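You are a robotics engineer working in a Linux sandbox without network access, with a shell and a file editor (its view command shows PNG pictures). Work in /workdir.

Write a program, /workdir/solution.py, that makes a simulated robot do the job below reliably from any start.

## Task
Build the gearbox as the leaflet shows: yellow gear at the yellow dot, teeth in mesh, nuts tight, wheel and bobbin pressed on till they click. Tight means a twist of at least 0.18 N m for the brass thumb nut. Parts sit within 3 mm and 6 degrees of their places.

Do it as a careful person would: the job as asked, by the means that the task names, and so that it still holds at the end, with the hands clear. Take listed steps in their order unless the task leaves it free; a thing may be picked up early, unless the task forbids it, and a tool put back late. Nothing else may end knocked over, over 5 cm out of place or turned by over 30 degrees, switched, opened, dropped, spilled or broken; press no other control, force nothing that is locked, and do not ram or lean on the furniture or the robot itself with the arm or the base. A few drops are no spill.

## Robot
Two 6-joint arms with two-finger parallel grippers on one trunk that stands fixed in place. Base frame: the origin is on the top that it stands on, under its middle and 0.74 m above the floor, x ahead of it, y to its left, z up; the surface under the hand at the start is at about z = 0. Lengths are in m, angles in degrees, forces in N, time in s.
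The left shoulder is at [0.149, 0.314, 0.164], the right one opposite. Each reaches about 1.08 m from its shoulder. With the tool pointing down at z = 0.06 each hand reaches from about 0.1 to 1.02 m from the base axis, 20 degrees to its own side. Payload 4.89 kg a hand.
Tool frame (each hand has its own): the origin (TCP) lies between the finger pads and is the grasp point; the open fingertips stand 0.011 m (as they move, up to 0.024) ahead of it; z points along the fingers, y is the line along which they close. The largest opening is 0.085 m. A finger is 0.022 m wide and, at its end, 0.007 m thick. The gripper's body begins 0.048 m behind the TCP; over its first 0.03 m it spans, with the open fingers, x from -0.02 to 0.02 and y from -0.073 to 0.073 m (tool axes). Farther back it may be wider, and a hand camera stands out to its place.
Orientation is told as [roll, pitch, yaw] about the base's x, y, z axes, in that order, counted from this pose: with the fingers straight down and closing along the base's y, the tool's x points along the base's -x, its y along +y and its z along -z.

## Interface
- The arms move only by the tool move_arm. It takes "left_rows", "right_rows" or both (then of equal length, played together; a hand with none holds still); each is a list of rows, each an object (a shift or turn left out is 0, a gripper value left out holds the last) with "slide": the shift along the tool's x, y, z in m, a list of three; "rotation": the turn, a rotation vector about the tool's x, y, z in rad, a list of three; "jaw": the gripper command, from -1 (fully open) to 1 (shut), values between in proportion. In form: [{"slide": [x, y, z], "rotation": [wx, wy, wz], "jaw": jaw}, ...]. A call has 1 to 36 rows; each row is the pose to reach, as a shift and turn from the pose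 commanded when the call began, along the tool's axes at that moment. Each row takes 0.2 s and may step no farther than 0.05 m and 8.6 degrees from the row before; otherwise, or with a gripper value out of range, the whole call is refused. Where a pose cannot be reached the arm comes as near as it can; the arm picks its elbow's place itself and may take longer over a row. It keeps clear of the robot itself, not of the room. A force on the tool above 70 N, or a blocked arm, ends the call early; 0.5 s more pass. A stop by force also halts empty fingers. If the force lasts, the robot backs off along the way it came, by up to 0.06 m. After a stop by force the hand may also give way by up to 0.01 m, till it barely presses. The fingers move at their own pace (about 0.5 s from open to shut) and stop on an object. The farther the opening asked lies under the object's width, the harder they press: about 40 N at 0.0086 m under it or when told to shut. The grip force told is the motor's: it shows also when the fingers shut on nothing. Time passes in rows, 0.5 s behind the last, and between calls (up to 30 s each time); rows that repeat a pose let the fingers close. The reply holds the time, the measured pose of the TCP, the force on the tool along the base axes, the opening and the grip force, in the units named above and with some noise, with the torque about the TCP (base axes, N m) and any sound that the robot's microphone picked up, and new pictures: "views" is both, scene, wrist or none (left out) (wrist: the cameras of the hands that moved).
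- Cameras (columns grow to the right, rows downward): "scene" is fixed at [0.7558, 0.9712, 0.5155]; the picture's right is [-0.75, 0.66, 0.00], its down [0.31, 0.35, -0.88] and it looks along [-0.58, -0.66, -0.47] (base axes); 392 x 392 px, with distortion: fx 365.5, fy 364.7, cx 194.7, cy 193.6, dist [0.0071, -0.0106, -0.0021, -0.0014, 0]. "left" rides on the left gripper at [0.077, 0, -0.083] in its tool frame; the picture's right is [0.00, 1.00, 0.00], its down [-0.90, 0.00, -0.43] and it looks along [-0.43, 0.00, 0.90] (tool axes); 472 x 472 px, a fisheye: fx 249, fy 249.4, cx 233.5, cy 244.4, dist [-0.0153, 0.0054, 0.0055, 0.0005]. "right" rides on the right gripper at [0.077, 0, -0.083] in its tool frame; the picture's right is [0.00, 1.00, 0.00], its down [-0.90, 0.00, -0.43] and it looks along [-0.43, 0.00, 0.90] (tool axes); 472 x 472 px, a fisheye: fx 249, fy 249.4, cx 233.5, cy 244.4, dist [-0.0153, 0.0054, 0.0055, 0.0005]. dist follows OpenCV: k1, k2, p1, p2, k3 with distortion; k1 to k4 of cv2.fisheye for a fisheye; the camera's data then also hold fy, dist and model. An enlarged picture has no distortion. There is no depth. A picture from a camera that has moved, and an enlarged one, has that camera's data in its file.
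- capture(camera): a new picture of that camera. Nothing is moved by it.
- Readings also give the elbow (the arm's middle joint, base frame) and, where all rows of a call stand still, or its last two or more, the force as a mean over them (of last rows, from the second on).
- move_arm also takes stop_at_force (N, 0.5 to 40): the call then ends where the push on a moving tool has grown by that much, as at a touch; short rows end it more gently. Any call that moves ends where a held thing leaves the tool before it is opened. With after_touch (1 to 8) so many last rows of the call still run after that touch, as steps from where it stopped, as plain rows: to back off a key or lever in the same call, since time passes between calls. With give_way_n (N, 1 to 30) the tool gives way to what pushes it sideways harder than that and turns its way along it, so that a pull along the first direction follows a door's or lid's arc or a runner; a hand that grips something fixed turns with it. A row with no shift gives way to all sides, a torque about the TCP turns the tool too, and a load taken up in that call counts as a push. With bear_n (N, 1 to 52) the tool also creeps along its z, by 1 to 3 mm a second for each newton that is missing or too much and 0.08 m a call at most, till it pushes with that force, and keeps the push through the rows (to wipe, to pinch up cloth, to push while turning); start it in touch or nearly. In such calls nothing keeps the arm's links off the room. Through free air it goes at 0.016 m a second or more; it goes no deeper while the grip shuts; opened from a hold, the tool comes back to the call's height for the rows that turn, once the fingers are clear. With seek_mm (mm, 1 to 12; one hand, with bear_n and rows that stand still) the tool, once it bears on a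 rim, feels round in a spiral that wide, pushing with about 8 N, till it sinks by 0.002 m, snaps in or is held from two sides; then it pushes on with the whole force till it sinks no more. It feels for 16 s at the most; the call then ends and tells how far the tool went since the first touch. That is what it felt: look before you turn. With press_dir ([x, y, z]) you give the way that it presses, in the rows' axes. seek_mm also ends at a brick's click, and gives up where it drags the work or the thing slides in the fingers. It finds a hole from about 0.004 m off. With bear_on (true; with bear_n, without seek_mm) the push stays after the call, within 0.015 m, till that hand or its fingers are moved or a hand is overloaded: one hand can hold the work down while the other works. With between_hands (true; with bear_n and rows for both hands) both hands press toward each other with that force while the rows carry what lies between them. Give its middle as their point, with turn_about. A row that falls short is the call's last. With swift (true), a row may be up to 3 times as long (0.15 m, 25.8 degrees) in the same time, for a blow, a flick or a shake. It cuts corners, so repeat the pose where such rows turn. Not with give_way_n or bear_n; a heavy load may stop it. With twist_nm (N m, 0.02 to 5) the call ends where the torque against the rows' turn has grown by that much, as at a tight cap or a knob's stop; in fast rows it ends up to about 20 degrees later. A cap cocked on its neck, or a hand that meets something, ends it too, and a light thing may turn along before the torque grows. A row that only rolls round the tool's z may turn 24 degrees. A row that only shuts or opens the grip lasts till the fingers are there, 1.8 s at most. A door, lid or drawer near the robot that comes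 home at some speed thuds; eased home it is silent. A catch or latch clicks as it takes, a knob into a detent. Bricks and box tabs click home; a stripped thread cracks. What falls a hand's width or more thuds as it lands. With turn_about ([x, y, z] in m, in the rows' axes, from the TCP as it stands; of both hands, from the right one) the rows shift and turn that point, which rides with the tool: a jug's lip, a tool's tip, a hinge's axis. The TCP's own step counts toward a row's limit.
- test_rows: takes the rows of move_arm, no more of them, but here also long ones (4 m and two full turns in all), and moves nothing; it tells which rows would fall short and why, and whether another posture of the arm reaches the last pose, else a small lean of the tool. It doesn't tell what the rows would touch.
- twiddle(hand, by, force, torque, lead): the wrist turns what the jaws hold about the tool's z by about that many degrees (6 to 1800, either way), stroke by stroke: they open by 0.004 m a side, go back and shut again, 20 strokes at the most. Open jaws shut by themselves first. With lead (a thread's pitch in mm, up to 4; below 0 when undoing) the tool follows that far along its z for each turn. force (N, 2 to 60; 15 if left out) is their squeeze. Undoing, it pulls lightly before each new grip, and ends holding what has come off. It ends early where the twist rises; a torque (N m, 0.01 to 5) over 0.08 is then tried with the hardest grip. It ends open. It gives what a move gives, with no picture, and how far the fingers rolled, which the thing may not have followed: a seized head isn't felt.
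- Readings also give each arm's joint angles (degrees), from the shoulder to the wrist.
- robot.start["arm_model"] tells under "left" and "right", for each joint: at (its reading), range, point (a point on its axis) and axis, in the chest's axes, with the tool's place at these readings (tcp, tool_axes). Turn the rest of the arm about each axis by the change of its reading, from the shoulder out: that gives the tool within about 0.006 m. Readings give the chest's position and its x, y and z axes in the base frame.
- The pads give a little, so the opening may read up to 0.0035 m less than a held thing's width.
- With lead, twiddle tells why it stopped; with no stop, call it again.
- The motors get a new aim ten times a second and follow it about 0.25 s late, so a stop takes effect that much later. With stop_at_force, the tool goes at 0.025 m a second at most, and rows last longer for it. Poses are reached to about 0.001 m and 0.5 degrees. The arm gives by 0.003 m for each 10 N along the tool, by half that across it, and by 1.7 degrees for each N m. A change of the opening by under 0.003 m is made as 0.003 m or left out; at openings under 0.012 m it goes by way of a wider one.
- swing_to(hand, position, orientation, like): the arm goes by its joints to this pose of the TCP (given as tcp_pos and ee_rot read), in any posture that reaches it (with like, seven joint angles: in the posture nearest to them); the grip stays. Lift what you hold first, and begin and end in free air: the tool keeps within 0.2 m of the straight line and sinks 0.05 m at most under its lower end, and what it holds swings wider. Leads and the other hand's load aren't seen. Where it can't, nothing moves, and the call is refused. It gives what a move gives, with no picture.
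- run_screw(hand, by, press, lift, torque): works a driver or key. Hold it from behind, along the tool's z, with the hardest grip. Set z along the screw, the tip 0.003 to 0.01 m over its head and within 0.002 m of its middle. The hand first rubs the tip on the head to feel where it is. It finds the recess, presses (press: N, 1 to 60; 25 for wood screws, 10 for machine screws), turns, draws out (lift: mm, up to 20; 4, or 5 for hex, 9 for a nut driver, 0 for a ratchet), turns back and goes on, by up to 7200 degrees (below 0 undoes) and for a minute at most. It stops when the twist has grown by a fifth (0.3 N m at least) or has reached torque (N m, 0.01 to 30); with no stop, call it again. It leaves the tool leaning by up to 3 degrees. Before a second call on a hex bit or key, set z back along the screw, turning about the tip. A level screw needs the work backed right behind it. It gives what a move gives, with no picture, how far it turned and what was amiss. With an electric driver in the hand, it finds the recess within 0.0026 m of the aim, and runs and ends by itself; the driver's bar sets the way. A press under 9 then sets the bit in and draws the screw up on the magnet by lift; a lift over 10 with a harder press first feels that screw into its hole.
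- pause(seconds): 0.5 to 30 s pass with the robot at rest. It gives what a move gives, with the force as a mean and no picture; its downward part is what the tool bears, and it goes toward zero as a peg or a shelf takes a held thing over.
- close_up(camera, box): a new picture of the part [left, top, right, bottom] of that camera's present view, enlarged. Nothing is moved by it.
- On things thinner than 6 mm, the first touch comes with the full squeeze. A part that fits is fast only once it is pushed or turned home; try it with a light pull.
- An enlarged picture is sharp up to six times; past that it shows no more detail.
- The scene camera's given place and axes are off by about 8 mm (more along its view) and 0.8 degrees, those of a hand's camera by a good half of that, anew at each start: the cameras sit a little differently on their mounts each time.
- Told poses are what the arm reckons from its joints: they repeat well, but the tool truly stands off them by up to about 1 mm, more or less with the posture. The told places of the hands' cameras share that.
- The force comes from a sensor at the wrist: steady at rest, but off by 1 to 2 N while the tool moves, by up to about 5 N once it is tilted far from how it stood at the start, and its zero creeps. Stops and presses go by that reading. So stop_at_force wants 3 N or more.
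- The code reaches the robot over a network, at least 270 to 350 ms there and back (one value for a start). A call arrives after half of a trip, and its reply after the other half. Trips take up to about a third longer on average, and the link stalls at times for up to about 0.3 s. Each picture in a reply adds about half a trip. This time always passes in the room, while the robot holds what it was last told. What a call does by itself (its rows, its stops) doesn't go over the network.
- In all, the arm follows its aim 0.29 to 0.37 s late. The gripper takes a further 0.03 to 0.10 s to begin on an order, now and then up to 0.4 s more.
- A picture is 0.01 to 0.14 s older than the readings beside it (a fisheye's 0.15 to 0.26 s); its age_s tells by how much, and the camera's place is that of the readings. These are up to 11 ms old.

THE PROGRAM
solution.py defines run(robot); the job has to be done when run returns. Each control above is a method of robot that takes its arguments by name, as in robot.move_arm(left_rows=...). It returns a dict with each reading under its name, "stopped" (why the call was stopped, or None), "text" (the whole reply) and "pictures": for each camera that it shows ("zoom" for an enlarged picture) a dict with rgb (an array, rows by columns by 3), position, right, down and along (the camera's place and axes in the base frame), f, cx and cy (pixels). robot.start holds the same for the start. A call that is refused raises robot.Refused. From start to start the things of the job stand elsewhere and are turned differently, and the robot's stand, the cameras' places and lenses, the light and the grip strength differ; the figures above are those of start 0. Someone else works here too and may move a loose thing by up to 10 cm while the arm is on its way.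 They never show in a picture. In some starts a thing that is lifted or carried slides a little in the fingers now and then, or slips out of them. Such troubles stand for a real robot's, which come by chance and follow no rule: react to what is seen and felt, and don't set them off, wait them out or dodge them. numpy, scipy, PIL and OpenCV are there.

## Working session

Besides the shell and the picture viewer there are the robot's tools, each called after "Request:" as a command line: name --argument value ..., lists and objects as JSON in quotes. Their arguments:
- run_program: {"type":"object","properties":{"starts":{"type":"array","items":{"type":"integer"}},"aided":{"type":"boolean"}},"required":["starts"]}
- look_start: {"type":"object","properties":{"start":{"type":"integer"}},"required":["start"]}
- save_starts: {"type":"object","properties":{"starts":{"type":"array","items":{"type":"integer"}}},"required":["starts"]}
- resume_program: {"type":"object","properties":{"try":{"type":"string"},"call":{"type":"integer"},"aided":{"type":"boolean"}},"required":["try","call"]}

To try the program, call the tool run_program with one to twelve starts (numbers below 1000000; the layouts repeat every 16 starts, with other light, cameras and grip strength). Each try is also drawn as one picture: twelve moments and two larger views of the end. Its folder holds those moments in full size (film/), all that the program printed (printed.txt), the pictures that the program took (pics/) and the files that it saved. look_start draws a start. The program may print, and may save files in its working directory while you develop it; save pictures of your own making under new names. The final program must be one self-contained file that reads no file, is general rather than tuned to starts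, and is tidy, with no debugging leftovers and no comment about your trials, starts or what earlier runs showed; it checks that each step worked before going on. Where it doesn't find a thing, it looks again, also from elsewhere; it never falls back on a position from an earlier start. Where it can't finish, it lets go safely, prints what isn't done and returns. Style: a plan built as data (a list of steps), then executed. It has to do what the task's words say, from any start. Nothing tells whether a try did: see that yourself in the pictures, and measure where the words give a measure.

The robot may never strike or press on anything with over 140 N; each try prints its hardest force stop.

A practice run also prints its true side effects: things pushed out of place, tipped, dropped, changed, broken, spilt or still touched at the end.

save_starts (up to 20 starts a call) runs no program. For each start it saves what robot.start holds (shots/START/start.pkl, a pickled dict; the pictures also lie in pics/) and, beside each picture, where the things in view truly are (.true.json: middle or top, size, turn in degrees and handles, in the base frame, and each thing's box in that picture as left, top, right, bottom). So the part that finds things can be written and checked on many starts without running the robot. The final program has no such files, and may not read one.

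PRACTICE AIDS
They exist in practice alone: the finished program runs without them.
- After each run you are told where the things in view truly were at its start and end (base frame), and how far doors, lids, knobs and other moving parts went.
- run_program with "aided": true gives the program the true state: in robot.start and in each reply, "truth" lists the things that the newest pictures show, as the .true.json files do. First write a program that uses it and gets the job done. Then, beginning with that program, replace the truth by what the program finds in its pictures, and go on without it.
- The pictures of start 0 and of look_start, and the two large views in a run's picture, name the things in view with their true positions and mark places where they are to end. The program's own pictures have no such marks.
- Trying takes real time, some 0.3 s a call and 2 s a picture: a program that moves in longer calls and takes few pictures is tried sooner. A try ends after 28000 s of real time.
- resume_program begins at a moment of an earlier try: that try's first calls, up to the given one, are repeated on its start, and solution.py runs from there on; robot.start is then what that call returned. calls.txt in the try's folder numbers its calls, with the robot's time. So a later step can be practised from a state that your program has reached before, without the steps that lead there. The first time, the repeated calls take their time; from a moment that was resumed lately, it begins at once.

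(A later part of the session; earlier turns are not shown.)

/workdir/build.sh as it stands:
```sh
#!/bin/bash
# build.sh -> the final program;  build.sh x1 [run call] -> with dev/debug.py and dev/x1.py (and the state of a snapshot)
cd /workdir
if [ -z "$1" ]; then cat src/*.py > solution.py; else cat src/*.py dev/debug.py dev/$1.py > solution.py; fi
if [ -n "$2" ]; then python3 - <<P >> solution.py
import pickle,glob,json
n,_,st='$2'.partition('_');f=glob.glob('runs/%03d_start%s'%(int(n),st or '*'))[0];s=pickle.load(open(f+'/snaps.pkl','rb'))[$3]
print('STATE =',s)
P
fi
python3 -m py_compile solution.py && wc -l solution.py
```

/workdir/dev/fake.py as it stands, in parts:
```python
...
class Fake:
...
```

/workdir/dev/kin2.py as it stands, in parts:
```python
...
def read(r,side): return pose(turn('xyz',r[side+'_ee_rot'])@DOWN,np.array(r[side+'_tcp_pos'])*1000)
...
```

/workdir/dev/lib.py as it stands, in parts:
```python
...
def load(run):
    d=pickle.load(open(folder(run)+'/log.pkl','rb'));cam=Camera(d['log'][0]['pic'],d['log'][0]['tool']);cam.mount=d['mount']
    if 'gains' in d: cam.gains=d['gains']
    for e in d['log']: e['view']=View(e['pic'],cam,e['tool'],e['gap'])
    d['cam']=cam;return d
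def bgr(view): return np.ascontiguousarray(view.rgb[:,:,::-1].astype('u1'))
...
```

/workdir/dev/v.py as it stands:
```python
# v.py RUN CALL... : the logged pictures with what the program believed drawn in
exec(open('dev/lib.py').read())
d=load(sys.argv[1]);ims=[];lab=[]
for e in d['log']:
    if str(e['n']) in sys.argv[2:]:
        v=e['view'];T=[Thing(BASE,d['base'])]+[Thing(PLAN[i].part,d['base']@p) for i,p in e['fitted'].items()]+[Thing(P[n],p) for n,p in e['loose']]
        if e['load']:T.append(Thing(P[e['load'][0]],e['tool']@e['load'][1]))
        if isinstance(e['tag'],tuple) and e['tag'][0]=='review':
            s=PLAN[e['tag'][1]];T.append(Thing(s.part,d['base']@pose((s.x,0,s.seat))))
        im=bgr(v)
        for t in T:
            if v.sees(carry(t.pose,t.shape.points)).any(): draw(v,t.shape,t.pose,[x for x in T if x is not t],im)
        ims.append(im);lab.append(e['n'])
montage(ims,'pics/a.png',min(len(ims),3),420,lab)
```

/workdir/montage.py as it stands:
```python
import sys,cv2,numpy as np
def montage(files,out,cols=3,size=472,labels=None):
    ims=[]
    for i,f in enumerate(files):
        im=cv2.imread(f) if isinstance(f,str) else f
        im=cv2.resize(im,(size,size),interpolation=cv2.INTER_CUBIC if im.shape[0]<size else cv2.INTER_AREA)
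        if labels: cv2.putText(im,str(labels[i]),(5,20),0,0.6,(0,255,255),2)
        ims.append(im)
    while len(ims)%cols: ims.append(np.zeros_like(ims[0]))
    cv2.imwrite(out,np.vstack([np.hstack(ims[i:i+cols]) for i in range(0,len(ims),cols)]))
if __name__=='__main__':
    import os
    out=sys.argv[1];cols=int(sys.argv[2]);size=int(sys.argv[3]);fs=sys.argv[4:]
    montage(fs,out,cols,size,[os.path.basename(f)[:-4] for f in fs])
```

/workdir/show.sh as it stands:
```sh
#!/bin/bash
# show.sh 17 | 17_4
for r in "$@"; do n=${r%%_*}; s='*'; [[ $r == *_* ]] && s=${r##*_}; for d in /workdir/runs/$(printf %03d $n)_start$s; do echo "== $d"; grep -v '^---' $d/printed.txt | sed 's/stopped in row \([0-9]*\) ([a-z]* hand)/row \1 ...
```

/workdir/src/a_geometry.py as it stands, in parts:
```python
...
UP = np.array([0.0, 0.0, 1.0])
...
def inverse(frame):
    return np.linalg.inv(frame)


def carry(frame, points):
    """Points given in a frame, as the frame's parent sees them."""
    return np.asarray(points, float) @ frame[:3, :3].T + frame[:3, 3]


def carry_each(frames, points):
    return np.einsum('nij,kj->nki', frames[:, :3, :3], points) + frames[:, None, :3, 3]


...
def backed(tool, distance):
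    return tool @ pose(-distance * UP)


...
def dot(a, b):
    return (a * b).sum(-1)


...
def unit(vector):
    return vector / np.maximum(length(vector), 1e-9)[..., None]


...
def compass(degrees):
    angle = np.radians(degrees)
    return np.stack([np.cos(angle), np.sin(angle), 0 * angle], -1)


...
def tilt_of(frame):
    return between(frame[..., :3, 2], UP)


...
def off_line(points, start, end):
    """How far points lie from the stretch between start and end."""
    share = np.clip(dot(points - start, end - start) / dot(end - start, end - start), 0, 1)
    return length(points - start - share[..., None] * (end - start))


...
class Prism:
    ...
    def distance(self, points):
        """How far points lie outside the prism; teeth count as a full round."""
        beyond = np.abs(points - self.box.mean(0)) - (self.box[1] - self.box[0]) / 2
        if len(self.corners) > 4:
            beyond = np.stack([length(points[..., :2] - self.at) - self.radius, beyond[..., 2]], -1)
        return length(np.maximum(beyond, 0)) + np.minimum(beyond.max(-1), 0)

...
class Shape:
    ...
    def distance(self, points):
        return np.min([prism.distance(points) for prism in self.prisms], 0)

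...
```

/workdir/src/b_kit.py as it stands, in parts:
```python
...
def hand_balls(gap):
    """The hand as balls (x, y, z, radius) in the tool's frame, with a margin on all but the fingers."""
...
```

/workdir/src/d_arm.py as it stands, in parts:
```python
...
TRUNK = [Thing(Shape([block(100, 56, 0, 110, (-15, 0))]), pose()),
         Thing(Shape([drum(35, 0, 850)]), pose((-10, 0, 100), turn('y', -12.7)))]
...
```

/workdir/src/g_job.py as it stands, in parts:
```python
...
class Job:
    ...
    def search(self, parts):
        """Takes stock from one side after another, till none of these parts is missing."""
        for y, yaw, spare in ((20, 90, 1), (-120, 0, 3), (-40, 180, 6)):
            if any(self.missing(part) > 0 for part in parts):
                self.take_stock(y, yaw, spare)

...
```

```bash
cd /workdir; sed -n 250,470p src/g_job.py; cat dev/debug.py dev/x0.py dev/x6.py dev/lib.py dev/sub.py
```

```text
                if not self.stock(part):
                    raise Trouble(f'no {part.name} is to be seen')
                self.pick(min(self.stock(part), key=lambda thing: length(middle_of(thing) - arm.tool[:3, 3])))
            spins, tools, costs = self.approaches(step)
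            if costs.min() < np.inf:
                choice = arm.travel(tools, costs)
                self.last_seen = middle_of(arm.held)
                if self.measure_load() and self.approaches(step)[2].min() < np.inf:
                    goal = self.place_of(step, step.mouth + 3, spins[choice]) @ inverse(arm.load.pose)
                    arm.move(goal, 8)
                    return
            self.set_down()
        raise Trouble(f'no good grip on the {part.name} was found')

    def sight(self, step, views):
        """The best fit of the step's part anywhere on the axis of its place."""
        part, others = step.part, self.room.things(step)
        heights = np.outer(np.arange(-3, step.mouth + 4 - step.seat), UP)
        spins = np.eye(4)[None] if part is BAR else spins_of(part, 1.5)
        rough = search_poses(views, part, self.place_of(step, step.seat) @ spins, heights, 1.5, others)[0].pose
        fit = fit_pose(views, part, rough, (0.4, 0.4, 2, 0.3, 0.3, 2 if part.period else 0), others)
        return Fit(fit.pose, fit.support * ramp(colour_share(views, part, fit.pose), 0.05, 0.3))

    def lower(self, step):
        """Lets the held part slide down to its rest, and eases it on where it catches; tells whether it caught."""
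        arm, part, worked = self.arm, step.part, False
        for attempt in range(5):
            if not arm.feel(raised(arm.aim, step.rest - 6 - self.on_gearbox(arm.held.pose)[2, 3]), 8):
                raise Trouble(f'the {part.name} came to no rest')
            height = self.on_gearbox(arm.held.pose)[2, 3]
            if not step.seat - 2 < height < step.rest + 2:
                fit = self.sight(step, [arm.close_view(middle_of(arm.held), part.extent + 20)])
                height = self.on_gearbox(fit.pose)[2, 3] if fit.support > 0.45 else height
            if step.seat - 2 < height < step.rest + 2.5:
                return attempt > 0
            if part in (RED, YELLOW) and step.rest < height < step.rest + 15:
                axis = pose(arm.held.pose[:3, 3])
                arm.move(raised(arm.aim, 2))
                arm.move(axis @ spun(0.3 * part.period) @ inverse(axis) @ arm.aim)
            elif worked or height < step.rest or not arm.work_in():
                break
            else:
                worked = True
        raise Trouble(f'the {part.name} does not go on')

    def release(self, step):
        arm = self.arm
        arm.load = None
        arm.set_gap(opening_for(step.part))
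        arm.rise(self.CLEAR)

    def review(self, step):
        """Looks at the step's place, notes what is there, and gives the part's height; None if it is not there."""
        arm, part = self.arm, step.part
        middle = carry(self.place_of(step, step.rest), part.middle)
        self.room.loose = [thing for thing in self.room.loose
                           if thing.shape is not part or length((middle_of(thing) - middle)[:2]) > 8]
        self.room.fitted[step] = pose((step.x, 0, step.rest))
        views = []
        for _ in range(3):
            if views or length((arm.tool[:3, 3] - middle)[:2]) > 20:
                arm.look_from(middle, max(190, 2 * part.extent), unlike=views)
            views.append(arm.close_view(middle, part.extent + 25))
            fit = self.sight(step, views[-2:])
            height = self.on_gearbox(fit.pose)[2, 3]
            if fit.support > 0.4 and step.seat - 3 < height < step.rest + 3:
                spin = heading(self.on_gearbox(fit.pose)[:3, 0])
                self.room.fitted[step] = self.on_gearbox(self.place_of(step, max(height, step.seat), spin))
                return height
        del self.room.fitted[step]
        if fit.support > 0.45:
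            self.room.loose.append(Thing(part, fit.pose))
        return None

    def on_axis(self, step, height):
        """The tool, turned as it is now, pointing down at a height on the axis of the step's place."""
        return self.place_of(step, height) @ facings(heading(-self.on_gearbox(self.arm.tool)[:3, 0]))[0]

    def straight_over(self, step, height, gap):
        """Brings the fingertips, pointing down, to a height on the axis of the step's place."""
        arm = self.arm
        arm.rise(self.CLEAR)
        arm.set_gap(gap)
        tools = self.place_of(step, height + tip_reach(gap)) @ facings(np.arange(0, 360, 15))
        arm.travel(tools, np.where(arm.clearance(tools) > 0.5, arm.effort(tools), np.inf))

    def tighten(self, step):
        """Runs the nut down its stud and makes sure that it stands the twist asked for."""
        arm = self.arm
        self.straight_over(step, step.rest + NUT.height + 10, opening_for(NUT))
        for _ in range(6):
            arm.move(self.on_axis(step, step.seat + 6 + tip_reach(NUT.width)), 8)
            reply = arm.call('twiddle', hand=arm.side, by=1260, force=15, torque=1.6 * TIGHT, lead=1.0)
            arm.aim = arm.tool
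            if reply['stopped'] and self.stands_twist():
                break
        else:
            raise Trouble('the nut does not get tight')
        arm.rise(self.CLEAR)
        self.follow_base()
        height = self.review(step)
        if height is None or height > step.seat + 3:
            raise Trouble('the nut is not down on the bar')

    def stands_twist(self):
        """Whether the nut between the fingers stays put under more than the twist asked for."""
        arm = self.arm
        arm.set_gap(0)
        start = arm.tool
        held = arm.fits(NUT) and arm.play(arm.aim @ spun(np.arange(0.5, 12, 0.5)), twist_nm=1.3 * TIGHT)['stopped']
        turned = apart(arm.tool, start)[1]
        arm.set_gap(opening_for(NUT))
        return bool(held) and turned < 8

    def press_home(self, step):
        """Presses on the part's top with the shut fingers, harder each time, till it clicks."""
        arm = self.arm
        if not arm.clicks:
            self.straight_over(step, step.rest + step.part.height + 10, 0)
            for force in (16, 28, 40):
                if not arm.clicks:
                    arm.feel(self.on_axis(step, step.seat + step.part.height + 6), force, 1.5)
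            if not arm.clicks:
                arm.play(np.array([arm.aim] * 10), bear_n=50)
            arm.rise(self.CLEAR)
            arm.set_gap(opening_for(step.part))
        if not arm.clicks:
            raise Trouble(f'the {step.part.name} did not click')
        if self.review(step) is None:
            raise Trouble(f'the {step.part.name} is not in its place')

    # Carrying out the plan

    def recover(self, step, regrip):
        """Gets the hand clear after trouble, and finds out what has become of the base and the step's part."""
        arm = self.arm
        arm.aim = arm.tool
        off_place = length((np.array([self.last_seen, arm.tool[:3, 3]]) - self.place_of(step, 0)[:3, 3])[:, :2])
        if not arm.load:
            arm.set_gap(max(arm.gap + 10, 40))
        arm.rise(self.CLEAR)
        if off_place.min() < 30:
            self.follow_base()
            if not arm.load:
                self.review(step)
        if arm.load and regrip:
            self.set_down()
        elif not arm.load and self.missing(step.part) > 0:
            self.inspect(self.last_seen, [step.part])

    def carry_out(self, step):
        self.arm.clicks, self.last_seen = 0, self.place_of(step, 0)[:3, 3]
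        for attempt in range(self.TRIES):
            try:
                if attempt:
                    self.recover(step, regrip=attempt % 2 == 0)
                if step not in self.room.fitted:
                    if self.arm.clicks and step.finish == 'press_home':
                        raise Trouble(f'the {step.part.name} clicked but is not seen in its place')
                    self.bring(step)
                    caught = self.lower(step)
                    self.release(step)
                    if caught:
                        self.follow_base()
                    if self.review(step) is None:
                        raise Trouble(f'the {step.part.name} is not in its place')
                if step.finish:
                    getattr(self, step.finish)(step)
                self.done.append(step)
                return
            except Trouble as trouble:
                print(f'{step.label}: {trouble}')
        raise Trouble(f'gave up after {self.TRIES} tries')

    def prepare(self):
        self.find_kit()
        guess = self.room.base
        self.measure_base()
        end_for_end = spun(180 * (apart(self.room.base, guess)[1] > 90))
        self.room.board = self.room.base @ end_for_end @ pose(-np.array([*BASE_ON_BOARD, PLATE_TOP]))
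        self.search(PARTS)

    def leave(self):
        """Lets go of whatever is held, without dropping it, and takes the hand away."""
        arm = self.arm
        for action in (self.set_down, self.let_go):
            if arm.load:
                with contextlib.suppress(Trouble):
                    arm.rise(self.CLEAR)
                    action()
        with contextlib.suppress(Trouble):
            if not arm.load:
                arm.set_gap(arm.gap + 13)
            arm.rise(self.CLEAR)
            arm.park()

    def let_go(self):
        self.arm.feel(raised(self.arm.aim, -self.arm.aim[2, 3]), 5)
        self.arm.load = None


def run(robot):
    job = Job(robot)
    try:
        job.prepare()
        for step in PLAN:
            job.carry_out(step)
    except Trouble as trouble:
        print(f'Stopped: {trouble}')
    finally:
        job.leave()
    undone = [step.label for step in PLAN if step not in job.done]
    print('Not done: ' + ', '.join(undone) if undone else 'The gearbox is built.')

# ===== development only =====
import pickle, time, traceback, sys
np.set_printoptions(suppress=True, linewidth=200, precision=1)
LOG = []; CALLS = [0]; TAG = ['']; SUP = []; SNAPS = {}; JOB = []; STATE = None; SHOW = [False]
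def note(*a): print(f'  [{CALLS[0]}]', *a)
def wrap_(owner, name):
    def deco(f):
        old = getattr(owner, name); setattr(owner, name, lambda *a, **k: f(old, *a, **k))
    return deco
def six(T): return np.r_[T[:3, 3], Rotation.from_matrix(T[:3, :3]).as_rotvec(degrees=True)]
@wrap_(Arm, 'call')
def _(old, self, control, **a):
    CALLS[0] += 1; r = old(self, control, **a)
    for k, p in (r.get('pictures') or {}).items():
        LOG.append(dict(n=CALLS[0], pic=p, tool=self.tool, gap=self.gap, side=self.side, load=self.load and (self.load.shape.name, self.load.pose), tag=TAG[0],
                        loose=[(t.shape.name, t.pose) for t in self.room.loose], fitted={PLAN.index(s): p for s, p in self.room.fitted.items()}))
    if control == 'twiddle' or r.get('heard') or {'twist_nm', 'bear_n'} & set(a) or (r['stopped'] and 'stop_at_force' not in a) or a.get('stop_at_force', 0) > 12:
        note(control, {k: v for k, v in a.items() if 'rows' not in k and k not in ('hand', 'press_dir', 'lead', 'force')}, {k: r[k] for k in r if 'left' not in k and 'right' not in k and 'chest' not in k and 'head' not in k and k not in ('time', 'text', 'pictures', 'arm_model')},
             'gap', round(self.gap, 1), 'tool', carry(inverse(self.room.base), self.tool[:3, 3]) if self.room.base is not None else '')
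    return r
def save(job):
    pickle.dump(dict(log=LOG, gains=job.arm.camera.gains, base=job.room.base, board=job.room.board, mount=job.arm.camera.mount, side=job.arm.side), open('log.pkl', 'wb'))
_rec = recognise
def recognise(*a):
    f = _rec(*a); SUP.append(round(float(f.support), 2)); return f
@wrap_(Job, 'inspect')
def _(old, self, place, parts):
    TAG[0] = ('inspect', place, [p.name for p in parts]); SUP.clear(); r = old(self, place, parts)
    note('inspect', np.round(place[:2]), parts[0].name, '->', *[f'{x.shape.name} {middle_of(x)} tilt {tilt_of(x.pose):.0f}' for x in r], SUP); return r
@wrap_(Job, 'overview')
def _(old, self, *a):
    TAG[0] = 'overview'; note('overview', a); return old(self, *a)
@wrap_(Job, 'measure_base')
def _(old, self):
    TAG[0] = 'base'; old(self); note('base', six(self.room.base), 'mount', six(self.arm.camera.mount))
@wrap_(Job, 'pick')
def _(old, self, thing):
    TAG[0] = 'pick'; old(self, thing); L = self.arm.load.pose
    note(f'picked {thing.shape.name} slant {180 - tilt_of(L):.0f} tool {180 - tilt_of(self.arm.tool):.0f} middle {carry(L, thing.shape.middle)} gap {self.arm.gap:.1f}')
_fit = fit_pose
def fit_pose(*a, **k):
    f = _fit(*a, **k); FITS.append(round(f.support, 2)); return f
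FITS = []
@wrap_(Job, 'measure_load')
def _(old, self):
    TAG[0] = 'load'; b = self.arm.load.pose; FITS.clear(); r = old(self); L = self.arm.load.pose
    note(f'in hand: tool {180 - tilt_of(self.arm.tool):.0f} lean {tilt_of(self.arm.held.pose):.0f} shift {L[:3, 3] - b[:3, 3]} turn {six(L @ inverse(b))[3:]} {FITS}'); return r
@wrap_(Job, 'sight')
def _(old, self, step, views):
    f = old(self, step, views); T = self.on_gearbox(f.pose)
    note(f'sight {T[:3, 3] - [step.x, 0, step.seat]} spin {heading(T[:3, 0]):.0f} support {f.support:.2f}'); return f
@wrap_(Job, 'review')
def _(old, self, step):
    TAG[0] = ('review', PLAN.index(step)); return old(self, step)
@wrap_(Job, 'lower')
def _(old, self, step):
    TAG[0] = ('lower', PLAN.index(step)); r = old(self, step); note(f'lowered {self.on_gearbox(self.arm.held.pose)[:3, 3] - [step.x, 0, step.rest]}'); return r
@wrap_(Job, 'follow_base')
def _(old, self):
    TAG[0] = 'follow'; b = self.room.base; FITS.clear(); old(self); note('base moved', six(inverse(b) @ self.room.base)[[0, 1, 5]], FITS)
@wrap_(Arm, 'weigh')
def _(old, self):
    old(self)
    if abs(self.tare - self.upward_force) > 1.5: note('weight', round(self.tare - self.upward_force, 1))
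@wrap_(Job, 'set_down')
def _(old, self):
    note('set down'); old(self)
@wrap_(Job, 'carry_out')
def _(old, job, step):
    if step in job.done: return
    r = job.room; print(f'{step.label} (snap {CALLS[0]}, t {job.arm.reading["time"]:.0f})')
    SNAPS[CALLS[0]] = dict(side=job.arm.side, base=r.base.tolist(), board=r.board.tolist(), mount=job.arm.camera.mount.tolist(), gains=job.arm.camera.gains.tolist(),
        loose=[(t.shape.name, t.pose.tolist()) for t in r.loose], fitted={PLAN.index(s): p.tolist() for s, p in r.fitted.items()}, calls=CALLS[0])
    pickle.dump(SNAPS, open('snaps.pkl', 'wb')); old(job, step)
@wrap_(Job, '__init__')
def _(old, job, robot):
    JOB.append(job)
    if not STATE: return old(job, robot)
    class Stand:
        def __getattr__(s, k): return getattr(robot, k)
    t = Stand(); t.start = dict(robot.start); t.start['pictures'] = {side: robot.capture(camera=side)['pictures'][side] for side in ('left', 'right')}
    old(job, t); s = STATE; P = {x.name: x for x in PARTS}; r = job.room
    job.arm = [a for a in job.arms if a.side == s['side']][0]; r.base = np.array(s['base']); r.board = np.array(s['board'])
    job.arm.camera.mount = np.array(s['mount']); job.arm.camera.gains = np.array(s['gains'], np.float32); CALLS[0] = s['calls'] + 2
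    r.loose = [Thing(P[n], np.array(p)) for n, p in s['loose']]; r.fitted = {PLAN[i]: np.array(p) for i, p in s['fitted'].items()}
    job.done = list(r.fitted); job.prepare = lambda: None
_run = run
def run(robot):
    try: _run(robot)
    except Exception: traceback.print_exc(file=sys.stdout)
    save(JOB[0]); print('-' * 2600)

def run(robot):
    job = Job(robot); rng = np.random.default_rng(1); out = []
    for k in range(900):
        arm = job.arms[k % 2]
        tilt = rng.choice([0, 0, rng.uniform(0, 65), rng.uniform(0, 65)])
        p = arm.foot * [1, 1, 0] + rng.uniform(120, 290) * compass(-arm.outward * rng.uniform(-60, 110)) + rng.uniform(25, 160) * UP
        T = pose(p) @ facings(rng.uniform(0, 360), tilt * rng.choice([-1, 1]))[0]
        if rng.random() < 0.3: T = T @ spun(rng.uniform(0, 360))
        if arm.swing(T)[1] < 20 or abs(arm.posture(T[None])[1][0]) > 160: continue
        a, b = arm.polar(arm.tool), arm.polar(T); c = b.copy(); c[1] = max(b[1], 400); c[2] = 300; e = c.copy(); e[2] = b[2] + 30
        rows = arm.from_polar(np.r_[np.linspace(a, c, 7)[1:], np.linspace(c, e, 3)[1:], np.linspace(e, b, 4)[1:]])
        steps = inverse(arm.tool) @ rows
        rows = [{'slide': list(s[:3, 3] / 1000), 'rotation': list(Rotation.from_matrix(s[:3, :3]).as_rotvec())} for s in steps]
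        try: r = robot.test_rows(**{arm.side + '_rows': rows})
        except robot.Refused as x: out.append((arm.side, T, 'refused ' + str(x))); continue
        out.append((arm.side, T, r['text']))
    pickle.dump(out, open('reach.pkl', 'wb')); print('-' * 2600)
import sys,time,pickle,json,glob
exec(''.join(open(f).read() for f in sorted(glob.glob('/workdir/src/*.py'))))
from montage import montage
np.set_printoptions(suppress=True,linewidth=200,precision=2)
P={s.part.name:s.part for s in PLAN}
def six(T): return np.r_[T[:3, 3], Rotation.from_matrix(T[:3, :3]).as_rotvec(degrees=True)]
def folder(run):
    n,_,s=str(run).partition('_');return glob.glob(f'/workdir/runs/{int(n):03d}_start{s or "*"}')[0]
def load(run):
    d=pickle.load(open(folder(run)+'/log.pkl','rb'));cam=Camera(d['log'][0]['pic'],d['log'][0]['tool']);cam.mount=d['mount']
    if 'gains' in d: cam.gains=d['gains']
    for e in d['log']: e['view']=View(e['pic'],cam,e['tool'],e['gap'])
    d['cam']=cam;return d
def bgr(view): return np.ascontiguousarray(view.rgb[:,:,::-1].astype('u1'))
def draw(view,shape,T,others=(),im=None,col=(255,0,255)):
    im=bgr(view) if im is None else im
    P,uv,n=view.edges(shape,T,others)
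    for (u,v),(a,b) in zip(uv,n): cv2.line(im,(int((u-b*1.2)*16),int((v+a*1.2)*16)),(int((u+b*1.2)*16),int((v-a*1.2)*16)),col,1,cv2.LINE_AA,4)
    return im
def sub(f,a,b):
    f='/workdir/src/'+[x for x in __import__('os').listdir('/workdir/src') if x.startswith(f+'_')][0]
    s=open(f).read();assert s.count(a)==1,(f,a,s.count(a));open(f,'w').write(s.replace(a,b))
def method(f,name,new):
    """replace a whole def (method or function)"""
    import re
    f='/workdir/src/'+[x for x in __import__('os').listdir('/workdir/src') if x.startswith(f+'_')][0]
    s=open(f).read();m=re.search(r'^( *)def '+name+r'\(.*?(?=\n+(?:\1(?:def |@|# |class )|[^ \n])|\n*\Z)',s,re.S|re.M);assert m,name
    open(f,'w').write(s[:m.start()]+new.strip('\n')+s[m.end():])
```

```bash
cd /workdir; ./build.sh x0; cat > dev/t20.py <<'E'
from dev.lib import *
import re,collections
out=pickle.load(open('runs/020_start13/reach.pkl','rb'))
print(len(out))
c=collections.Counter(re.sub(r'[-\d.]+','#',t)[:260] for s,T,t in out)
for k,v in c.most_common(12): print(v,k,'\n')
E
PYTHONPATH=. python3 dev/t20.py; cat dev/t17.py dev/t16.py
```

```text
1730 solution.py
exec(open('dev/fake.py').read().split("if __name__")[0])
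exec(open('dev/lib.py').read())
def setup(run,n,start):
    d=load(run);e=[e for e in d['log'] if e['n']<=n][-1]
    f=Fake(start);job=Job(f);arm=job.arm=[a for a in job.arms if a.side==d['side']][0];room=job.room;room.base=d['base'];room.board=d['board'];arm.camera.mount=d['mount']
    room.loose=[Thing(P[n],p) for n,p in e['loose']];room.fitted={PLAN[i]:p for i,p in e['fitted'].items()}
    T=e['tool'];f.r[arm.side+'_tcp_pos']=list(T[:3,3]/1000);f.r[arm.side+'_ee_rot']=list(Rotation.from_matrix(T[:3,:3]@FINGERS_DOWN).as_euler('xyz',degrees=True));arm.reading.update(f.r);arm.aim=arm.tool
    return job,d
def report(job,th):
    t=time.time();part=th.shape
    try:
        g,costs,h,gap=job.choose_grips(th);i=costs.argmin();L=inverse(g[i]);cs,fl=ways_down(part,L[None]);w=cs[0].argmin()
        print(part.name,'tilt',round(tilt_of(th.pose)),'gap',gap,np.isfinite(costs).sum(),round(costs[i]),'slant',round(180-tilt_of(g[i])),'tool',round(180-tilt_of(h[i])),carry(L,part.middle),'down',PITCHES[w],cs[0,w].round(),fl[0,w].round(1),'free',job.arm.clearance((th.pose@g[i])[None],gap).round(1),round(time.time()-t,1))
    except Trouble as e:print(e)
if __name__=='__main__':
  for a in (('17_4',187,4),('17_13',127,13),('17_2',90,2)):
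    job,d=setup(*a);print(a)
    for th in job.room.loose:report(job,th)
exec(open('dev/t14.py').read().split("if __name__")[0])
cs=colour_share
for run in ('17_4','17_2','17_13'):
    d=load(run);es=[e for e in d['log'] if isinstance(e['tag'],tuple) and e['tag'][0]=='inspect' and e['n']<140]
    for a,b in zip(es[::2],es[1::2]):
        if a['tag'][2][0] not in('steel axle','white spacer'):continue
        room=room_of(d,a['loose']);place=np.array([*a['tag'][1][:2],room.ground(a['tag'][1])]);V=[a['view'],b['view']]
        colour_share=lambda *a:1
        out=[]
        for w in (standing_ways,lying_ways):
            f=recognise(V,AXLE,w(AXLE),place,room)
            out.append((round(f.support,2),round(cs(V,AXLE,f.pose),2),round(room.sunk(carry(f.pose,AXLE.vertices)))) if f.pose is not None else None)
        print(run,b['n'],a['tag'][2][0],place,out)Traceback (most recent call last):
  File "/workdir/dev/t20.py", line 1, in <module>
    from dev.lib import *
  File "/workdir/dev/lib.py", line 2, in <module>
    exec(''.join(open(f).read() for f in sorted(glob.glob('/workdir/src/*.py'))))
    ~~~~^^^^^^^^^^^^^^^^^^^^^^^^^^^^^^^^^^^^^^^^^^^^^^^^^^^^^^^^^^^^^^^^^^^^^^^^^
  File "<string>", line 11, in <module>
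ModuleNotFoundError: No module named 'cv2'
```

```bash
cd /workdir; echo $PYTHONPATH; sed -i "1s/.*/exec(open('dev\/lib.py').read())/" dev/t20.py; python3 dev/t20.py; head -5 dev/t14.py; cat dev/fake.py | head -60
```

```text
681
276 every row is in reach 

110 right hand would fall short: row # (row #: the arm would meet the robot's body; short by # m and # degrees; no clear posture reaches the last pose from here; it does with the tool turned by [#, #, #] degrees about the base axes) 

81 left hand would fall short: row # (row #: the arm would meet the robot's body; short by # m and # degrees; no clear posture reaches the last pose from here; it does with the tool turned by [#, #, #] degrees about the base axes) 

20 left hand would fall short: row #, #, #, #, #, # (row #: the arm would meet the other arm; short by # m and # degrees; another posture of the arm reaches the last pose) 

17 left hand would fall short: row #, #, #, #, # (row #: the arm would meet the other arm; short by # m and # degrees; another posture of the arm reaches the last pose) 

14 left hand would fall short: row #, #, #, #, # (row #: the arm would meet the other arm; short by # m and # degrees; no clear posture reaches the last pose from here; it does with the tool turned by [#, #, #] degrees about the base axes) 

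13 right hand would fall short: row #, #, #, #, #, # (row #: joint # at its end (# is at the shoulder); short by # m and # degrees; another posture of the arm reaches the last pose) 

12 left hand would fall short: row #, #, #, # (row #: the arm would meet the other arm; short by # m and # degrees; another posture of the arm reaches the last pose) 

11 left hand would fall short: row #, #, #, #, #, # (row #: the arm would meet the other arm; short by # m and # degrees; no clear posture reaches the last pose from here; it does with the tool turned by [#, #, #] degrees about the base axes) 

11 left hand would fall short: row #, # (row #: the arm would meet the robot's body; short by # m and # degrees; no clear posture reaches the last pose from here; it does with the tool turned by [#, #, #] degrees about the base axes) 

10 right hand would fall short: row #, # (row #: the arm would meet the robot's body; short by # m and # degrees; no clear posture reaches the last pose from here; it does with the tool turned by [#, #, #] degrees about the base axes) 

8 left hand would fall short: row #, #, #, #, #, #, # (row #: the arm would meet the other arm; short by # m and # degrees; another posture of the arm reaches the last pose) 

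exec(open('dev/lib.py').read())
def room_of(d,loose=()):
    r=Room();r.board=d['board'];r.base=d['base']
    for y in (420,-420): r.fixed.append(Thing(COLUMN,pose((60,y,164))))
    r.loose=[Thing(P[n],p) for n,p in loose];return r
# a kinematic stand-in for the robot, to catch plain errors offline
import pickle,sys
src=open('/workdir/solution.py').read();exec(src)
class Fake:
    class Refused(Exception):pass
    def __init__(s,n):
        s.start=pickle.load(open(f'/workdir/shots/{n}/start.pkl','rb'));s.r=dict(s.start);s.r['pictures']={};s.rows=0
    def move_arm(s,**k):
        side='left' if 'left_rows' in k else 'right';rows=k[side+'_rows'];assert 1<=len(rows)<=36
        T0=pose(1000*np.array(s.r[side+'_tcp_pos']),turn('xyz',s.r[side+'_ee_rot'])@FINGERS_DOWN);P=T0
        for r in rows:
            T=T0@nudge(np.r_[np.array(r['slide'])*1000,np.degrees(r['rotation'])]);d,a=apart(P,T);assert d<50 and a<8.6,(d,a);P=T;s.rows+=1
            if 'jaw' in r:s.r[side+'_finger_gap']=.0425*(1-r['jaw'])
        s.r[side+'_tcp_pos']=list(T[:3,3]/1000);s.r[side+'_ee_rot']=list(Rotation.from_matrix(T[:3,:3]@FINGERS_DOWN).as_euler('xyz',degrees=True));s.r['stopped']=None
        return dict(s.r)
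if __name__=='__main__':
  for n in (8,13):
    f=Fake(n);job=Job(f);t=time.time();job.find_kit();print(job.arm.side,f.rows,time.time()-t)
    g=job.room.base
    for yaw, pitch, distance in ((0, 0, 250), (0, 25, 330), (90, 12, 250), (180, 0, 250), (180, 25, 220)):
        job.arm.look_from(g[:3,3],distance,heading(g[:3,0])+yaw,pitch);print(carry(inverse(g),job.arm.tool[:3,3]),job.arm.polar(job.arm.tool),f.rows,round(time.time()-t,1))
    for x in (-320, -160, 0, 160, 320):
        job.arm.look_from(carry(job.room.board, (x, -50, 0)), 290, heading(job.room.board[:3, 1]), 25);print(carry(inverse(g),job.arm.tool[:3,3]),job.arm.polar(job.arm.tool),f.rows,round(time.time()-t,1))
```

```bash
cd /workdir; cat > dev/t20.py <<'E'
exec(open('dev/fake.py').read().split("if __name__")[0])
exec(open('dev/lib.py').read())
import re,collections
out=pickle.load(open('runs/020_start13/reach.pkl','rb'))
job=Job(Fake(13));A={a.side:a for a in job.arms}
def feats(self,tools):
        swing, out = self.swing(tools)
        ahead, aside = compass(swing), -self.outward * compass(swing + 90)
        link = unit(self.outward * np.cross(aside, tools[:, :3, 2]))
        wrist = backed(tools, self.WRIST)[:, :3, 3]
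        knuckle = wrist - self.WRIST_LINK * link
        far, high = dot(knuckle - self.foot, ahead), knuckle[:, 2] - self.foot[2]
        span = np.hypot(far, high)
        rise = np.arctan2(high, far) + np.arccos(np.clip((span ** 2 + self.UPPER_ARM ** 2 - self.FOREARM ** 2) / (2 * self.UPPER_ARM * span), -1, 1))
        elbow = self.foot + self.UPPER_ARM * (np.cos(rise)[:, None] * ahead + np.sin(rise)[:, None] * UP)
        roll = np.degrees(np.arctan2(-dot(tools[:, :3, 1], link), -dot(tools[:, :3, 0], link)))
        forearm = knuckle - 127 * aside
        links = np.stack([wrist, knuckle, (knuckle + forearm) / 2, forearm, 0.75 * forearm + 0.25 * elbow], 1)
        bones = [(self.foot * [1, 1, 0], self.foot, 65), (self.foot, self.foot + 138 * aside[:, None], 60),
                 (self.foot + 138 * aside[:, None], (elbow + 138 * aside)[:, None], 55)]
        hand = hand_balls(85)
        balls = np.concatenate([carry_each(tools, hand[:, :3]), links], 1)
        radii = np.r_[hand[:, 3], 50, 45, 45, 45, 40]
        b=[(off_line(balls, start, end) - radii - radius).min(1)[0] for start, end, radius in bones]
        trunk=min((t.shape.distance(carry(inverse(t.pose),balls))-radii).min() for t in TRUNK)
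        return np.r_[out,span,np.degrees(rise),roll,swing,b,trunk]
R=[]
for s,T,t in out:
    if 'every row' in t: k='ok'
    else:
        m=re.search(r'row ([\d, ]+) \(row \d+: (.*?);',t); rows=m.group(1).strip()
        if 'other arm' in t: continue
        k=m.group(2)[-14:]+' '+rows
        if rows not in('12','11, 12'): continue
    R.append((k,s,feats(A[s],T[None]),180-tilt_of(T)))
print('out span rise roll swing b0 b1 b2 trunk')
ok=np.array([r[2] for r in R if r[0]=='ok']);bad=np.array([r[2] for r in R if r[0]!='ok'])
print(len(ok),len(bad),collections.Counter(r[0] for r in R))
print('ok min',ok.min(0),'max',ok.max(0))
for span in(120,130,140,150,160,175):
  for bm in (0,10,20,30):
    f=lambda x:(x[:,0]>50)&(x[:,1]>span)&(x[:,2]<140)&(x[:,5:8].min(1)>bm)&(x[:,8]>10)
    print(span,bm,f(ok).sum(),f(bad).sum())
f=lambda x:(x[0]>30)&(x[1]>130)&(x[2]<160)&(x[5:8].min()>5)&(x[8]>0)
for r in sorted(R,key=lambda r:r[2][1]):
    if r[0]!='ok' and f(r[2]):print(r[0],r[1],r[2].round(),round(r[3]))
E
python3 dev/t20.py
```

```text
out span rise roll swing b0 b1 b2 trunk
276 0 Counter({'ok': 276})
ok min [ 108.    151.93   73.59 -158.91  -96.73   26.37    5.35   16.76   17.33] max [454.1  438.71 154.22 156.17  94.87 193.9  182.3  185.16 496.07]Traceback (most recent call last):
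  File "/workdir/dev/t20.py", line 43, in <module>
    print(span,bm,f(ok).sum(),f(bad).sum())
                              ~^^^^^
  File "/workdir/dev/t20.py", line 42, in <lambda>
    f=lambda x:(x[:,0]>50)&(x[:,1]>span)&(x[:,2]<140)&(x[:,5:8].min(1)>bm)&(x[:,8]>10)
                ~^^^^^
IndexError: too many indices for array: array is 1-dimensional, but 2 were indexed
```

```bash
cd /workdir; python3 - <<'E'
import pickle,re,collections
out=pickle.load(open('runs/020_start13/reach.pkl','rb'))
print(collections.Counter(re.search(r'row ([\d, ]+) \(',t).group(1) for s,T,t in out if 'every' not in t).most_common(8))
print([t for s,T,t in out if 'every' not in t][:3])
E
sed -i "s/('12','11, 12')/('11','10, 11')/" dev/t20.py; python3 dev/t20.py
```

```text
[('11', 203), ('6, 7, 8, 9, 10, 11', 43), ('10, 11', 38), ('5, 6, 7, 8, 9, 10, 11', 29), ('7, 8, 9, 10, 11', 16), ('6, 7, 8, 9, 11', 8), ('6, 7, 8, 9', 8), ('4, 5, 6, 7, 8, 9, 10, 11', 8)]
["right hand would fall short: row 11 (row 11: the arm would meet the robot's body; short by 0.035 m and 0.0 degrees; no clear posture reaches the last pose from here; it does with the tool turned by [-2.0, 15.0, 0.0] degrees about the base axes)", "left hand would fall short: row 11 (row 11: the arm would meet the robot's body; short by 0.022 m and 0.0 degrees; no clear posture reaches the last pose from here; it does with the tool turned by [3.0, 13.0, -7.0] degrees about the base axes)", 'right hand would fall short: row 5, 6, 7, 8, 9, 10, 11 (row 5: joint 6 at its end (1 is at the shoulder); short by 0.008 m and 60.0 degrees; another posture of the arm reaches the last pose)']
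out span rise roll swing b0 b1 b2 trunk
276 237 Counter({'ok': 276, "e robot's body 11": 199, "e robot's body 10, 11": 38})
ok min [ 108.    151.93   73.59 -158.91  -96.73   26.37    5.35   16.76   17.33] max [454.1  438.71 154.22 156.17  94.87 193.9  182.3  185.16 496.07]
120 0 261 43
120 10 260 36
120 20 257 21
120 30 246 7
130 0 261 30
130 10 260 26
130 20 257 21
130 30 246 7
140 0 261 24
140 10 260 20
140 20 257 15
140 30 246 7
150 0 261 19
150 10 260 15
150 20 257 10
150 30 246 2
160 0 255 15
160 10 254 12
160 20 251 7
160 30 240 1
175 0 231 12
175 10 230 10
175 20 227 6
175 30 220 1
e robot's body 11 right [130. 131. 143.  74. -23.  21.  26.  21. 255.] 12
e robot's body 11 right [ 169.  132.  124. -124.   59.   22.   27.   21.  113.] 24
e robot's body 11 right [ 153.  132.  133. -123.   -3.   23.   27.   22.  202.] 0
e robot's body 11 right [ 156.  132.  131. -112.  -21.   23.   25.   22.  276.] 12
e robot's body 11 left [173. 136. 124. -81.  29.  26.  31.  25. 301.] 0
e robot's body 11 right [182. 137. 120.  23.  49.  27.  27.  26.  75.] 0
e robot's body 11 right [ 166.  138.  128. -124.   63.   29.   33.   27.   61.] 0
e robot's body 11 left [193. 141. 116.  37.  23.  31.  36.  30. 270.] 0
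e robot's body 11 left [ 138.  142.  141. -134.   32.   32.   23.   31.  296.] 0
e robot's body 11 right [ 133.  145.  140. -123.   62.   36.   40.   34.  112.] 36
e robot's body 11 right [202. 146. 113. 105. -74.  36.  41.  34. 397.] 0
e robot's body 11 left [ 162.  147.  132. -125.   49.   37.   41.   35.  338.] 0
e robot's body 11 left [201. 149. 114.  43.  17.  39.  44.  37. 275.] 9
e robot's body 11 right [174. 149. 127. 127.  33.  40.  44.  38. 103.] 0
e robot's body 11 right [ 189.  152.  122. -127.  -12.   42.   47.   40.  254.] 0
e robot's body 11 right [151. 153. 138. -53. -17.  43.  28.  36. 221.] 0
e robot's body 11 right [ 152.  154.  137. -120.  -42.   44.   25.   30.  323.] 2
e robot's body 11 right [132. 156. 145.  79.  18.  46.  27.  32. 101.] 22
e robot's body 11 right [171. 156. 130. -16.   3.  47.   8.  13. 190.] 0
e robot's body 11 right [ 138.  166.  144. -131.  -13.   56.   22.   27.  224.] 0
e robot's body 11 left [147. 167. 141. -97.  66.  58.  10.  15. 315.] 0
e robot's body 11 right [166. 170. 134.  63. -58.  30.  19.  25. 338.] 13
e robot's body 11 right [ 191.  171.  123. -127.   17.   23.   23.   37.  192.] 30
e robot's body 11 right [146. 174. 142. 108.  37.  64.  11.  19. 110.] 1
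e robot's body 11 left [179. 175. 130. -10.  24.  64.  13.  20. 294.] 0
e robot's body 11 right [155. 176. 139.  89.   5.  13.  17.  62. 245.] 40
e robot's body 11 right [156. 181. 139.  68.  52.  48.  25.  30. 112.] 0
e robot's body 11 right [ 151.  184.  141. -102.  -41.   74.   15.   20.  324.] 0
e robot's body 11 right [160. 186. 138. 100. -72.  76.  23.  29. 330.] 0
e robot's body 11 left [158. 187. 139.  70.  71.  77.  15.  20. 327.] 8
e robot's body 11 left [142. 193. 144. 109.  29.  71.   8.  13. 283.] 0
e robot's body 11 right [155. 195. 140.  89. -21.  74.  17.  22. 278.] 0
e robot's body 11 right [143. 196. 144. -60. -57.  55.  13.  24. 311.] 0
e robot's body 11 right [ 229.  197.  113. -134.  -31.   36.   47.   61.  353.] 36
e robot's body 11 right [ 110.  201.  154. -124.    3.   80.   21.   26.  162.] 10
e robot's body 11 right [229. 202. 110.  88. -34.   7.  14.  79. 378.] 50
e robot's body 11 left [ 171.  210.  137. -117.   -1.   91.   21.   26.  195.] 13
e robot's body 11 right [159. 211. 140.  74. -72.  65.  25.  30. 328.] 0
e robot's body 11 right [139. 216. 146. -95. -71. 106.  46.  51. 306.] 25
e robot's body 11 left [263. 222.  95. -33.  10.  22.  49.  87. 318.] 60
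e robot's body 11 right [144. 238. 145.  83. -45.  75.  13.  18. 316.] 0
e robot's body 11 right [177. 264. 137. -59.  22.  75.  13.  18. 132.] 14
e robot's body 11 right [198. 273. 131. -15. -95.  64.  21.  29. 379.] 23
```

```bash
cd /workdir; cat brief.sh; ./show.sh 19_30 | grep -n -i -A12 "nut tight at the yellow dot (snap" | cut -c1-220 | head -60; ./show.sh 19_30 | grep "nut" | head -8 | cut -c1-200; rm -f pics/a.png; python3 dev/v.py 19_30 52 54
```

```text
#!/bin/bash
# only what is out of the ordinary
/workdir/show.sh "$@" | python3 -c "
import sys,re
step=''
for l in sys.stdin:
    l=l.rstrip()
    if '(snap' in l: step=l;continue
    odd=not l.startswith(' [') or 'set down' in l or 'bear_n' in l or 'left the' in l or 'weight' in l and abs(float(l.split()[-1]))>2.4 or 'overview' in l and '[15]' not in l
    if 'inspect' in l: odd=('-> [' in l) or not re.search(r'tilt [012] ',l) or step!=''
    if 'picked' in l: odd='slant 0 tool 0' not in l and 'slant 0 tool 1 ' not in l
    if 'sight' in l: odd=float(l.split()[-1])<0.52
    if 'in hand' in l: odd=l.count(',')>0 or 'lean 0 ' not in l and 'lean 1 ' not in l
    if 'base moved' in l: odd=max(abs(float(x)) for x in re.findall(r'-?\d+\.\d*',l.split('moved')[1].split(']')[0]))>0.7 or float(re.findall(r'0\.\d+',l)[-1])<0.45
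    if 'move_arm' in l and 'stop_at' not in l and 'twist' not in l: odd=True
    if odd:
        if step: print(step);step=''
        print(l[:190])
"
101:nut tight at the yellow dot (snap 328, t 750)
102-nut tight at the yellow dot: the brass thumb nut is no longer where it was seen
103- [336] inspect [ 117. -198.] brass thumb nut -> brass thumb nut [ 112.6 -199.7 21.9] tilt 0 [0.77]
104- [342] picked brass thumb nut slant 10 tool 10 middle [-6.6 0.1 19.8] gap 26.0
105- [342] set down
106- [345] in hand: tool 10 lean 0 shift [-0. -0.1 0.2] turn [0. 0.1 0. ] [0.71]
107- [352] inspect [ -75. -172.] brass thumb nut -> brass thumb nut [ -74.3 -172.1 7.9] tilt 0 [0.64]
108- [358] picked brass thumb nut slant 0 tool 0 middle [ 0.4 0.1 19.4] gap 25.5
109- [360] in hand: tool 0 lean 0 shift [-0.2 -0.1 0.1] turn [-0. -0.1 -0. ] [0.69]
110- [362] lowered [ 0.1 -0.7 -0.1]
111- [365] sight [-0.1 -0.2 4.8] spin 0 support 0.69
112- [369] twiddle {'by': 1260, 'torque': 0.288} {'stopped': None, 'fingers rolled': 1160.0, 'strokes': 7} gap 38.5 tool [-99.9 -1. 71.8]
113- [371] twiddle {'by': 1260, 'torque': 0.288} {'stopped': None, 'fingers rolled': 900.0, 'strokes': 6} gap 38.5 tool [-99.4 -1.1 73.2]
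 [49] inspect [ 116. -199.] brass thumb nut -> brass thumb nut [ 116.8 -197.7 21.9] tilt 0 [0.63]
 [54] inspect [ 304. -489.] brass thumb nut -> brass thumb nut [ 304.2 -490.2 5.6] tilt 6 [0.37, 0.58]
nut tight at the yellow dot (snap 328, t 750)
nut tight at the yellow dot: the brass thumb nut is no longer where it was seen
 [336] inspect [ 117. -198.] brass thumb nut -> brass thumb nut [ 112.6 -199.7 21.9] tilt 0 [0.77]
 [342] picked brass thumb nut slant 10 tool 10 middle [-6.6 0.1 19.8] gap 26.0
 [352] inspect [ -75. -172.] brass thumb nut -> brass thumb nut [ -74.3 -172.1 7.9] tilt 0 [0.64]
 [358] picked brass thumb nut slant 0 tool 0 middle [ 0.4 0.1 19.4] gap 25.5
```

View /workdir/pics/a.png

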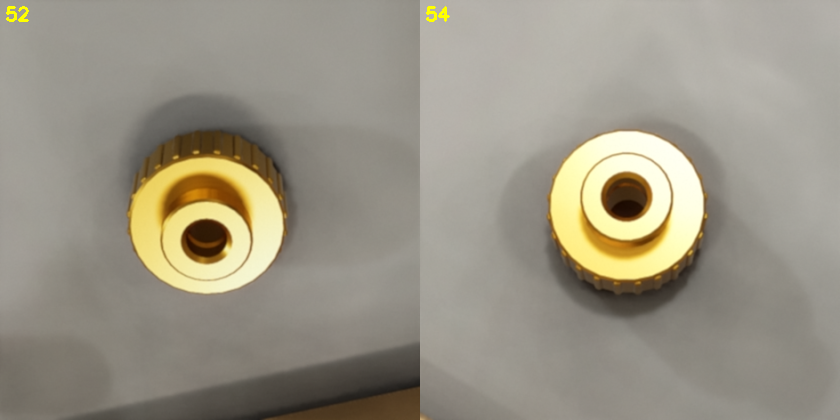

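```bash
cd /workdir; for r in 18_18 18_20 18_24 19_19 19_25 19_26 19_30 19_36 19_45; do echo $r; ./show.sh $r | grep "inspect.*steel axle" | cut -c1-170; done; cat dev/v.py
```

```text
18_18
 [58] inspect [148. -14.] steel axle -> steel axle [149. -14.1 47.8] tilt 0 [0.69]
 [62] inspect [180. -46.] steel axle -> steel axle [180.8 -45.9 47.8] tilt 0 [0.66]
 [66] inspect [212. -78.] steel axle -> steel axle [212.7 -77.8 47.8] tilt 0 [0.56]
18_20
 [58] inspect [149. -14.] steel axle -> steel axle [147.8 -14. 47.6] tilt 2 [0.79, 0.45]
 [62] inspect [181. -46.] steel axle -> steel axle [180.7 -45.8 48.4] tilt 0 [0.76]
 [66] inspect [212. -78.] steel axle -> steel axle [212.1 -77.8 48.4] tilt 0 [0.65]
18_24
 [66] inspect [150. -14.] steel axle -> steel axle [149.4 -13.6 47.8] tilt 0 [0.71]
 [70] inspect [181. -46.] steel axle -> steel axle [181.2 -45.6 47.8] tilt 0 [0.7]
 [74] inspect [213. -78.] steel axle -> steel axle [213. -77.7 47.8] tilt 0 [0.71]
19_19
 [60] inspect [148. -14.] steel axle -> steel axle [148.3 -14.1 48.1] tilt 0 [0.35, 0.39, 0.74]
 [64] inspect [180. -46.] steel axle -> steel axle [180.3 -46.1 48.1] tilt 0 [0.63]
 [70] inspect [212. -78.] steel axle -> steel axle [211.5 -77.6 44.1] tilt 0 [0.45, 0.43, 0.62]
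 [89] inspect [148. -14.] steel axle -> steel axle [148.5 -14. 48.1] tilt 0 [0.76]
 [112] inspect [212. -78.] steel axle -> steel axle [212.1 -78.3 44.1] tilt 0 [0.45, 0.43, 0.6]
 [142] inspect [ 322. -569.] steel axle -> steel axle [ 321.8 -569.4 30.1] tilt 0 [0.72]
19_25
 [58] inspect [552. 417.] steel axle -> steel axle [551.5 417.6 47.8] tilt 0 [0.58]
 [62] inspect [520. 385.] steel axle -> steel axle [519.8 385.6 47.8] tilt 0 [0.84]
 [66] inspect [488. 353.] steel axle -> steel axle [487.8 353.7 47.8] tilt 0 [0.81]
19_26
 [58] inspect [149. -14.] steel axle -> steel axle [149.2 -14.2 47.8] tilt 0 [0.65]
 [62] inspect [181. -46.] steel axle -> steel axle [180.9 -45.7 47.8] tilt 0 [0.62]
 [66] inspect [212. -78.] steel axle -> steel axle [212.7 -78. 47.8] tilt 0 [0.71]
19_30
 [58] inspect [148. -14.] steel axle -> [0.37, 0.32]
 [62] inspect [179. -45.] steel axle -> [0.3, 0.37]
 [68] inspect [211. -77.] steel axle -> steel axle [212. -77.8 43.9] tilt 0 [0.22, 0.38, 0.52]
 [72] inspect [105. -77.] steel axle -> [0.12, 0.16]
 [76] inspect [ 18. -143.] steel axle -> [0.23, 0.3]
 [81] inspect [ 365. -517.] steel axle -> [0.12, 0.26]
 [85] inspect [ 408. -340.] steel axle -> [0.02, 0.07]
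 [112] inspect [148. -14.] steel axle -> steel axle [147.4 -14. 51.3] tilt 0 [0.58]
 [116] inspect [179. -45.] steel axle -> steel axle [180.3 -46.5 51.5] tilt 0 [0.6]
 [151] inspect [ 232. -245.] steel axle -> steel axle [ 226.9 -239.7 55.1] tilt 13 [0.14, 0.69]
19_36
 [59] inspect [149. -14.] steel axle -> steel axle [148.6 -14.4 48.1] tilt 0 [0.57]
 [63] inspect [181. -46.] steel axle -> steel axle [180.7 -46.2 48.1] tilt 0 [0.59]
 [67] inspect [212. -78.] steel axle -> steel axle [212.7 -78. 48.1] tilt 0 [0.73]
19_45
 [59] inspect [552. 418.] steel axle -> steel axle [551.7 417.3 47.8] tilt 0 [0.75]
 [63] inspect [520. 386.] steel axle -> steel axle [520. 385.4 47.8] tilt 0 [0.67]
 [67] inspect [488. 354.] steel axle -> steel axle [488.1 353.5 47.8] tilt 0 [0.55]
 [89] inspect [488. 354.] steel axle -> steel axle [488.2 353.9 47.8] tilt 0 [0.66]
# v.py RUN CALL... : the logged pictures with what the program believed drawn in
exec(open('dev/lib.py').read())
d=load(sys.argv[1]);ims=[];lab=[]
for e in d['log']:
    if str(e['n']) in sys.argv[2:]:
        v=e['view'];T=[Thing(BASE,d['base'])]+[Thing(PLAN[i].part,d['base']@p) for i,p in e['fitted'].items()]+[Thing(P[n],p) for n,p in e['loose']]
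        if e['load']:T.append(Thing(P[e['load'][0]],e['tool']@e['load'][1]))
        if isinstance(e['tag'],tuple) and e['tag'][0]=='review':
            s=PLAN[e['tag'][1]];T.append(Thing(s.part,d['base']@pose((s.x,0,s.seat))))
        im=bgr(v)
        for t in T:
            if v.sees(carry(t.pose,t.shape.points)).any(): draw(v,t.shape,t.pose,[x for x in T if x is not t],im)
        ims.append(im);lab.append(e['n'])
montage(ims,'pics/a.png',min(len(ims),3),420,lab)
```

```bash
cd /workdir; cat > dev/t21.py <<'E'
exec(open('dev/lib.py').read())
ims=[];lab=[]
for run,ns in (('19_30',(56,58,60,62)),('19_19',(56,58,66,68))):
    d=load(run)
    for e in d['log']:
        if e['n'] in ns:
            ims.append(bgr(e['view']));lab.append(e['n'])
montage(ims,'pics/a.png',4,400,lab)
E
rm -f pics/a.png; python3 dev/t21.py
```

```text
(no output)
```

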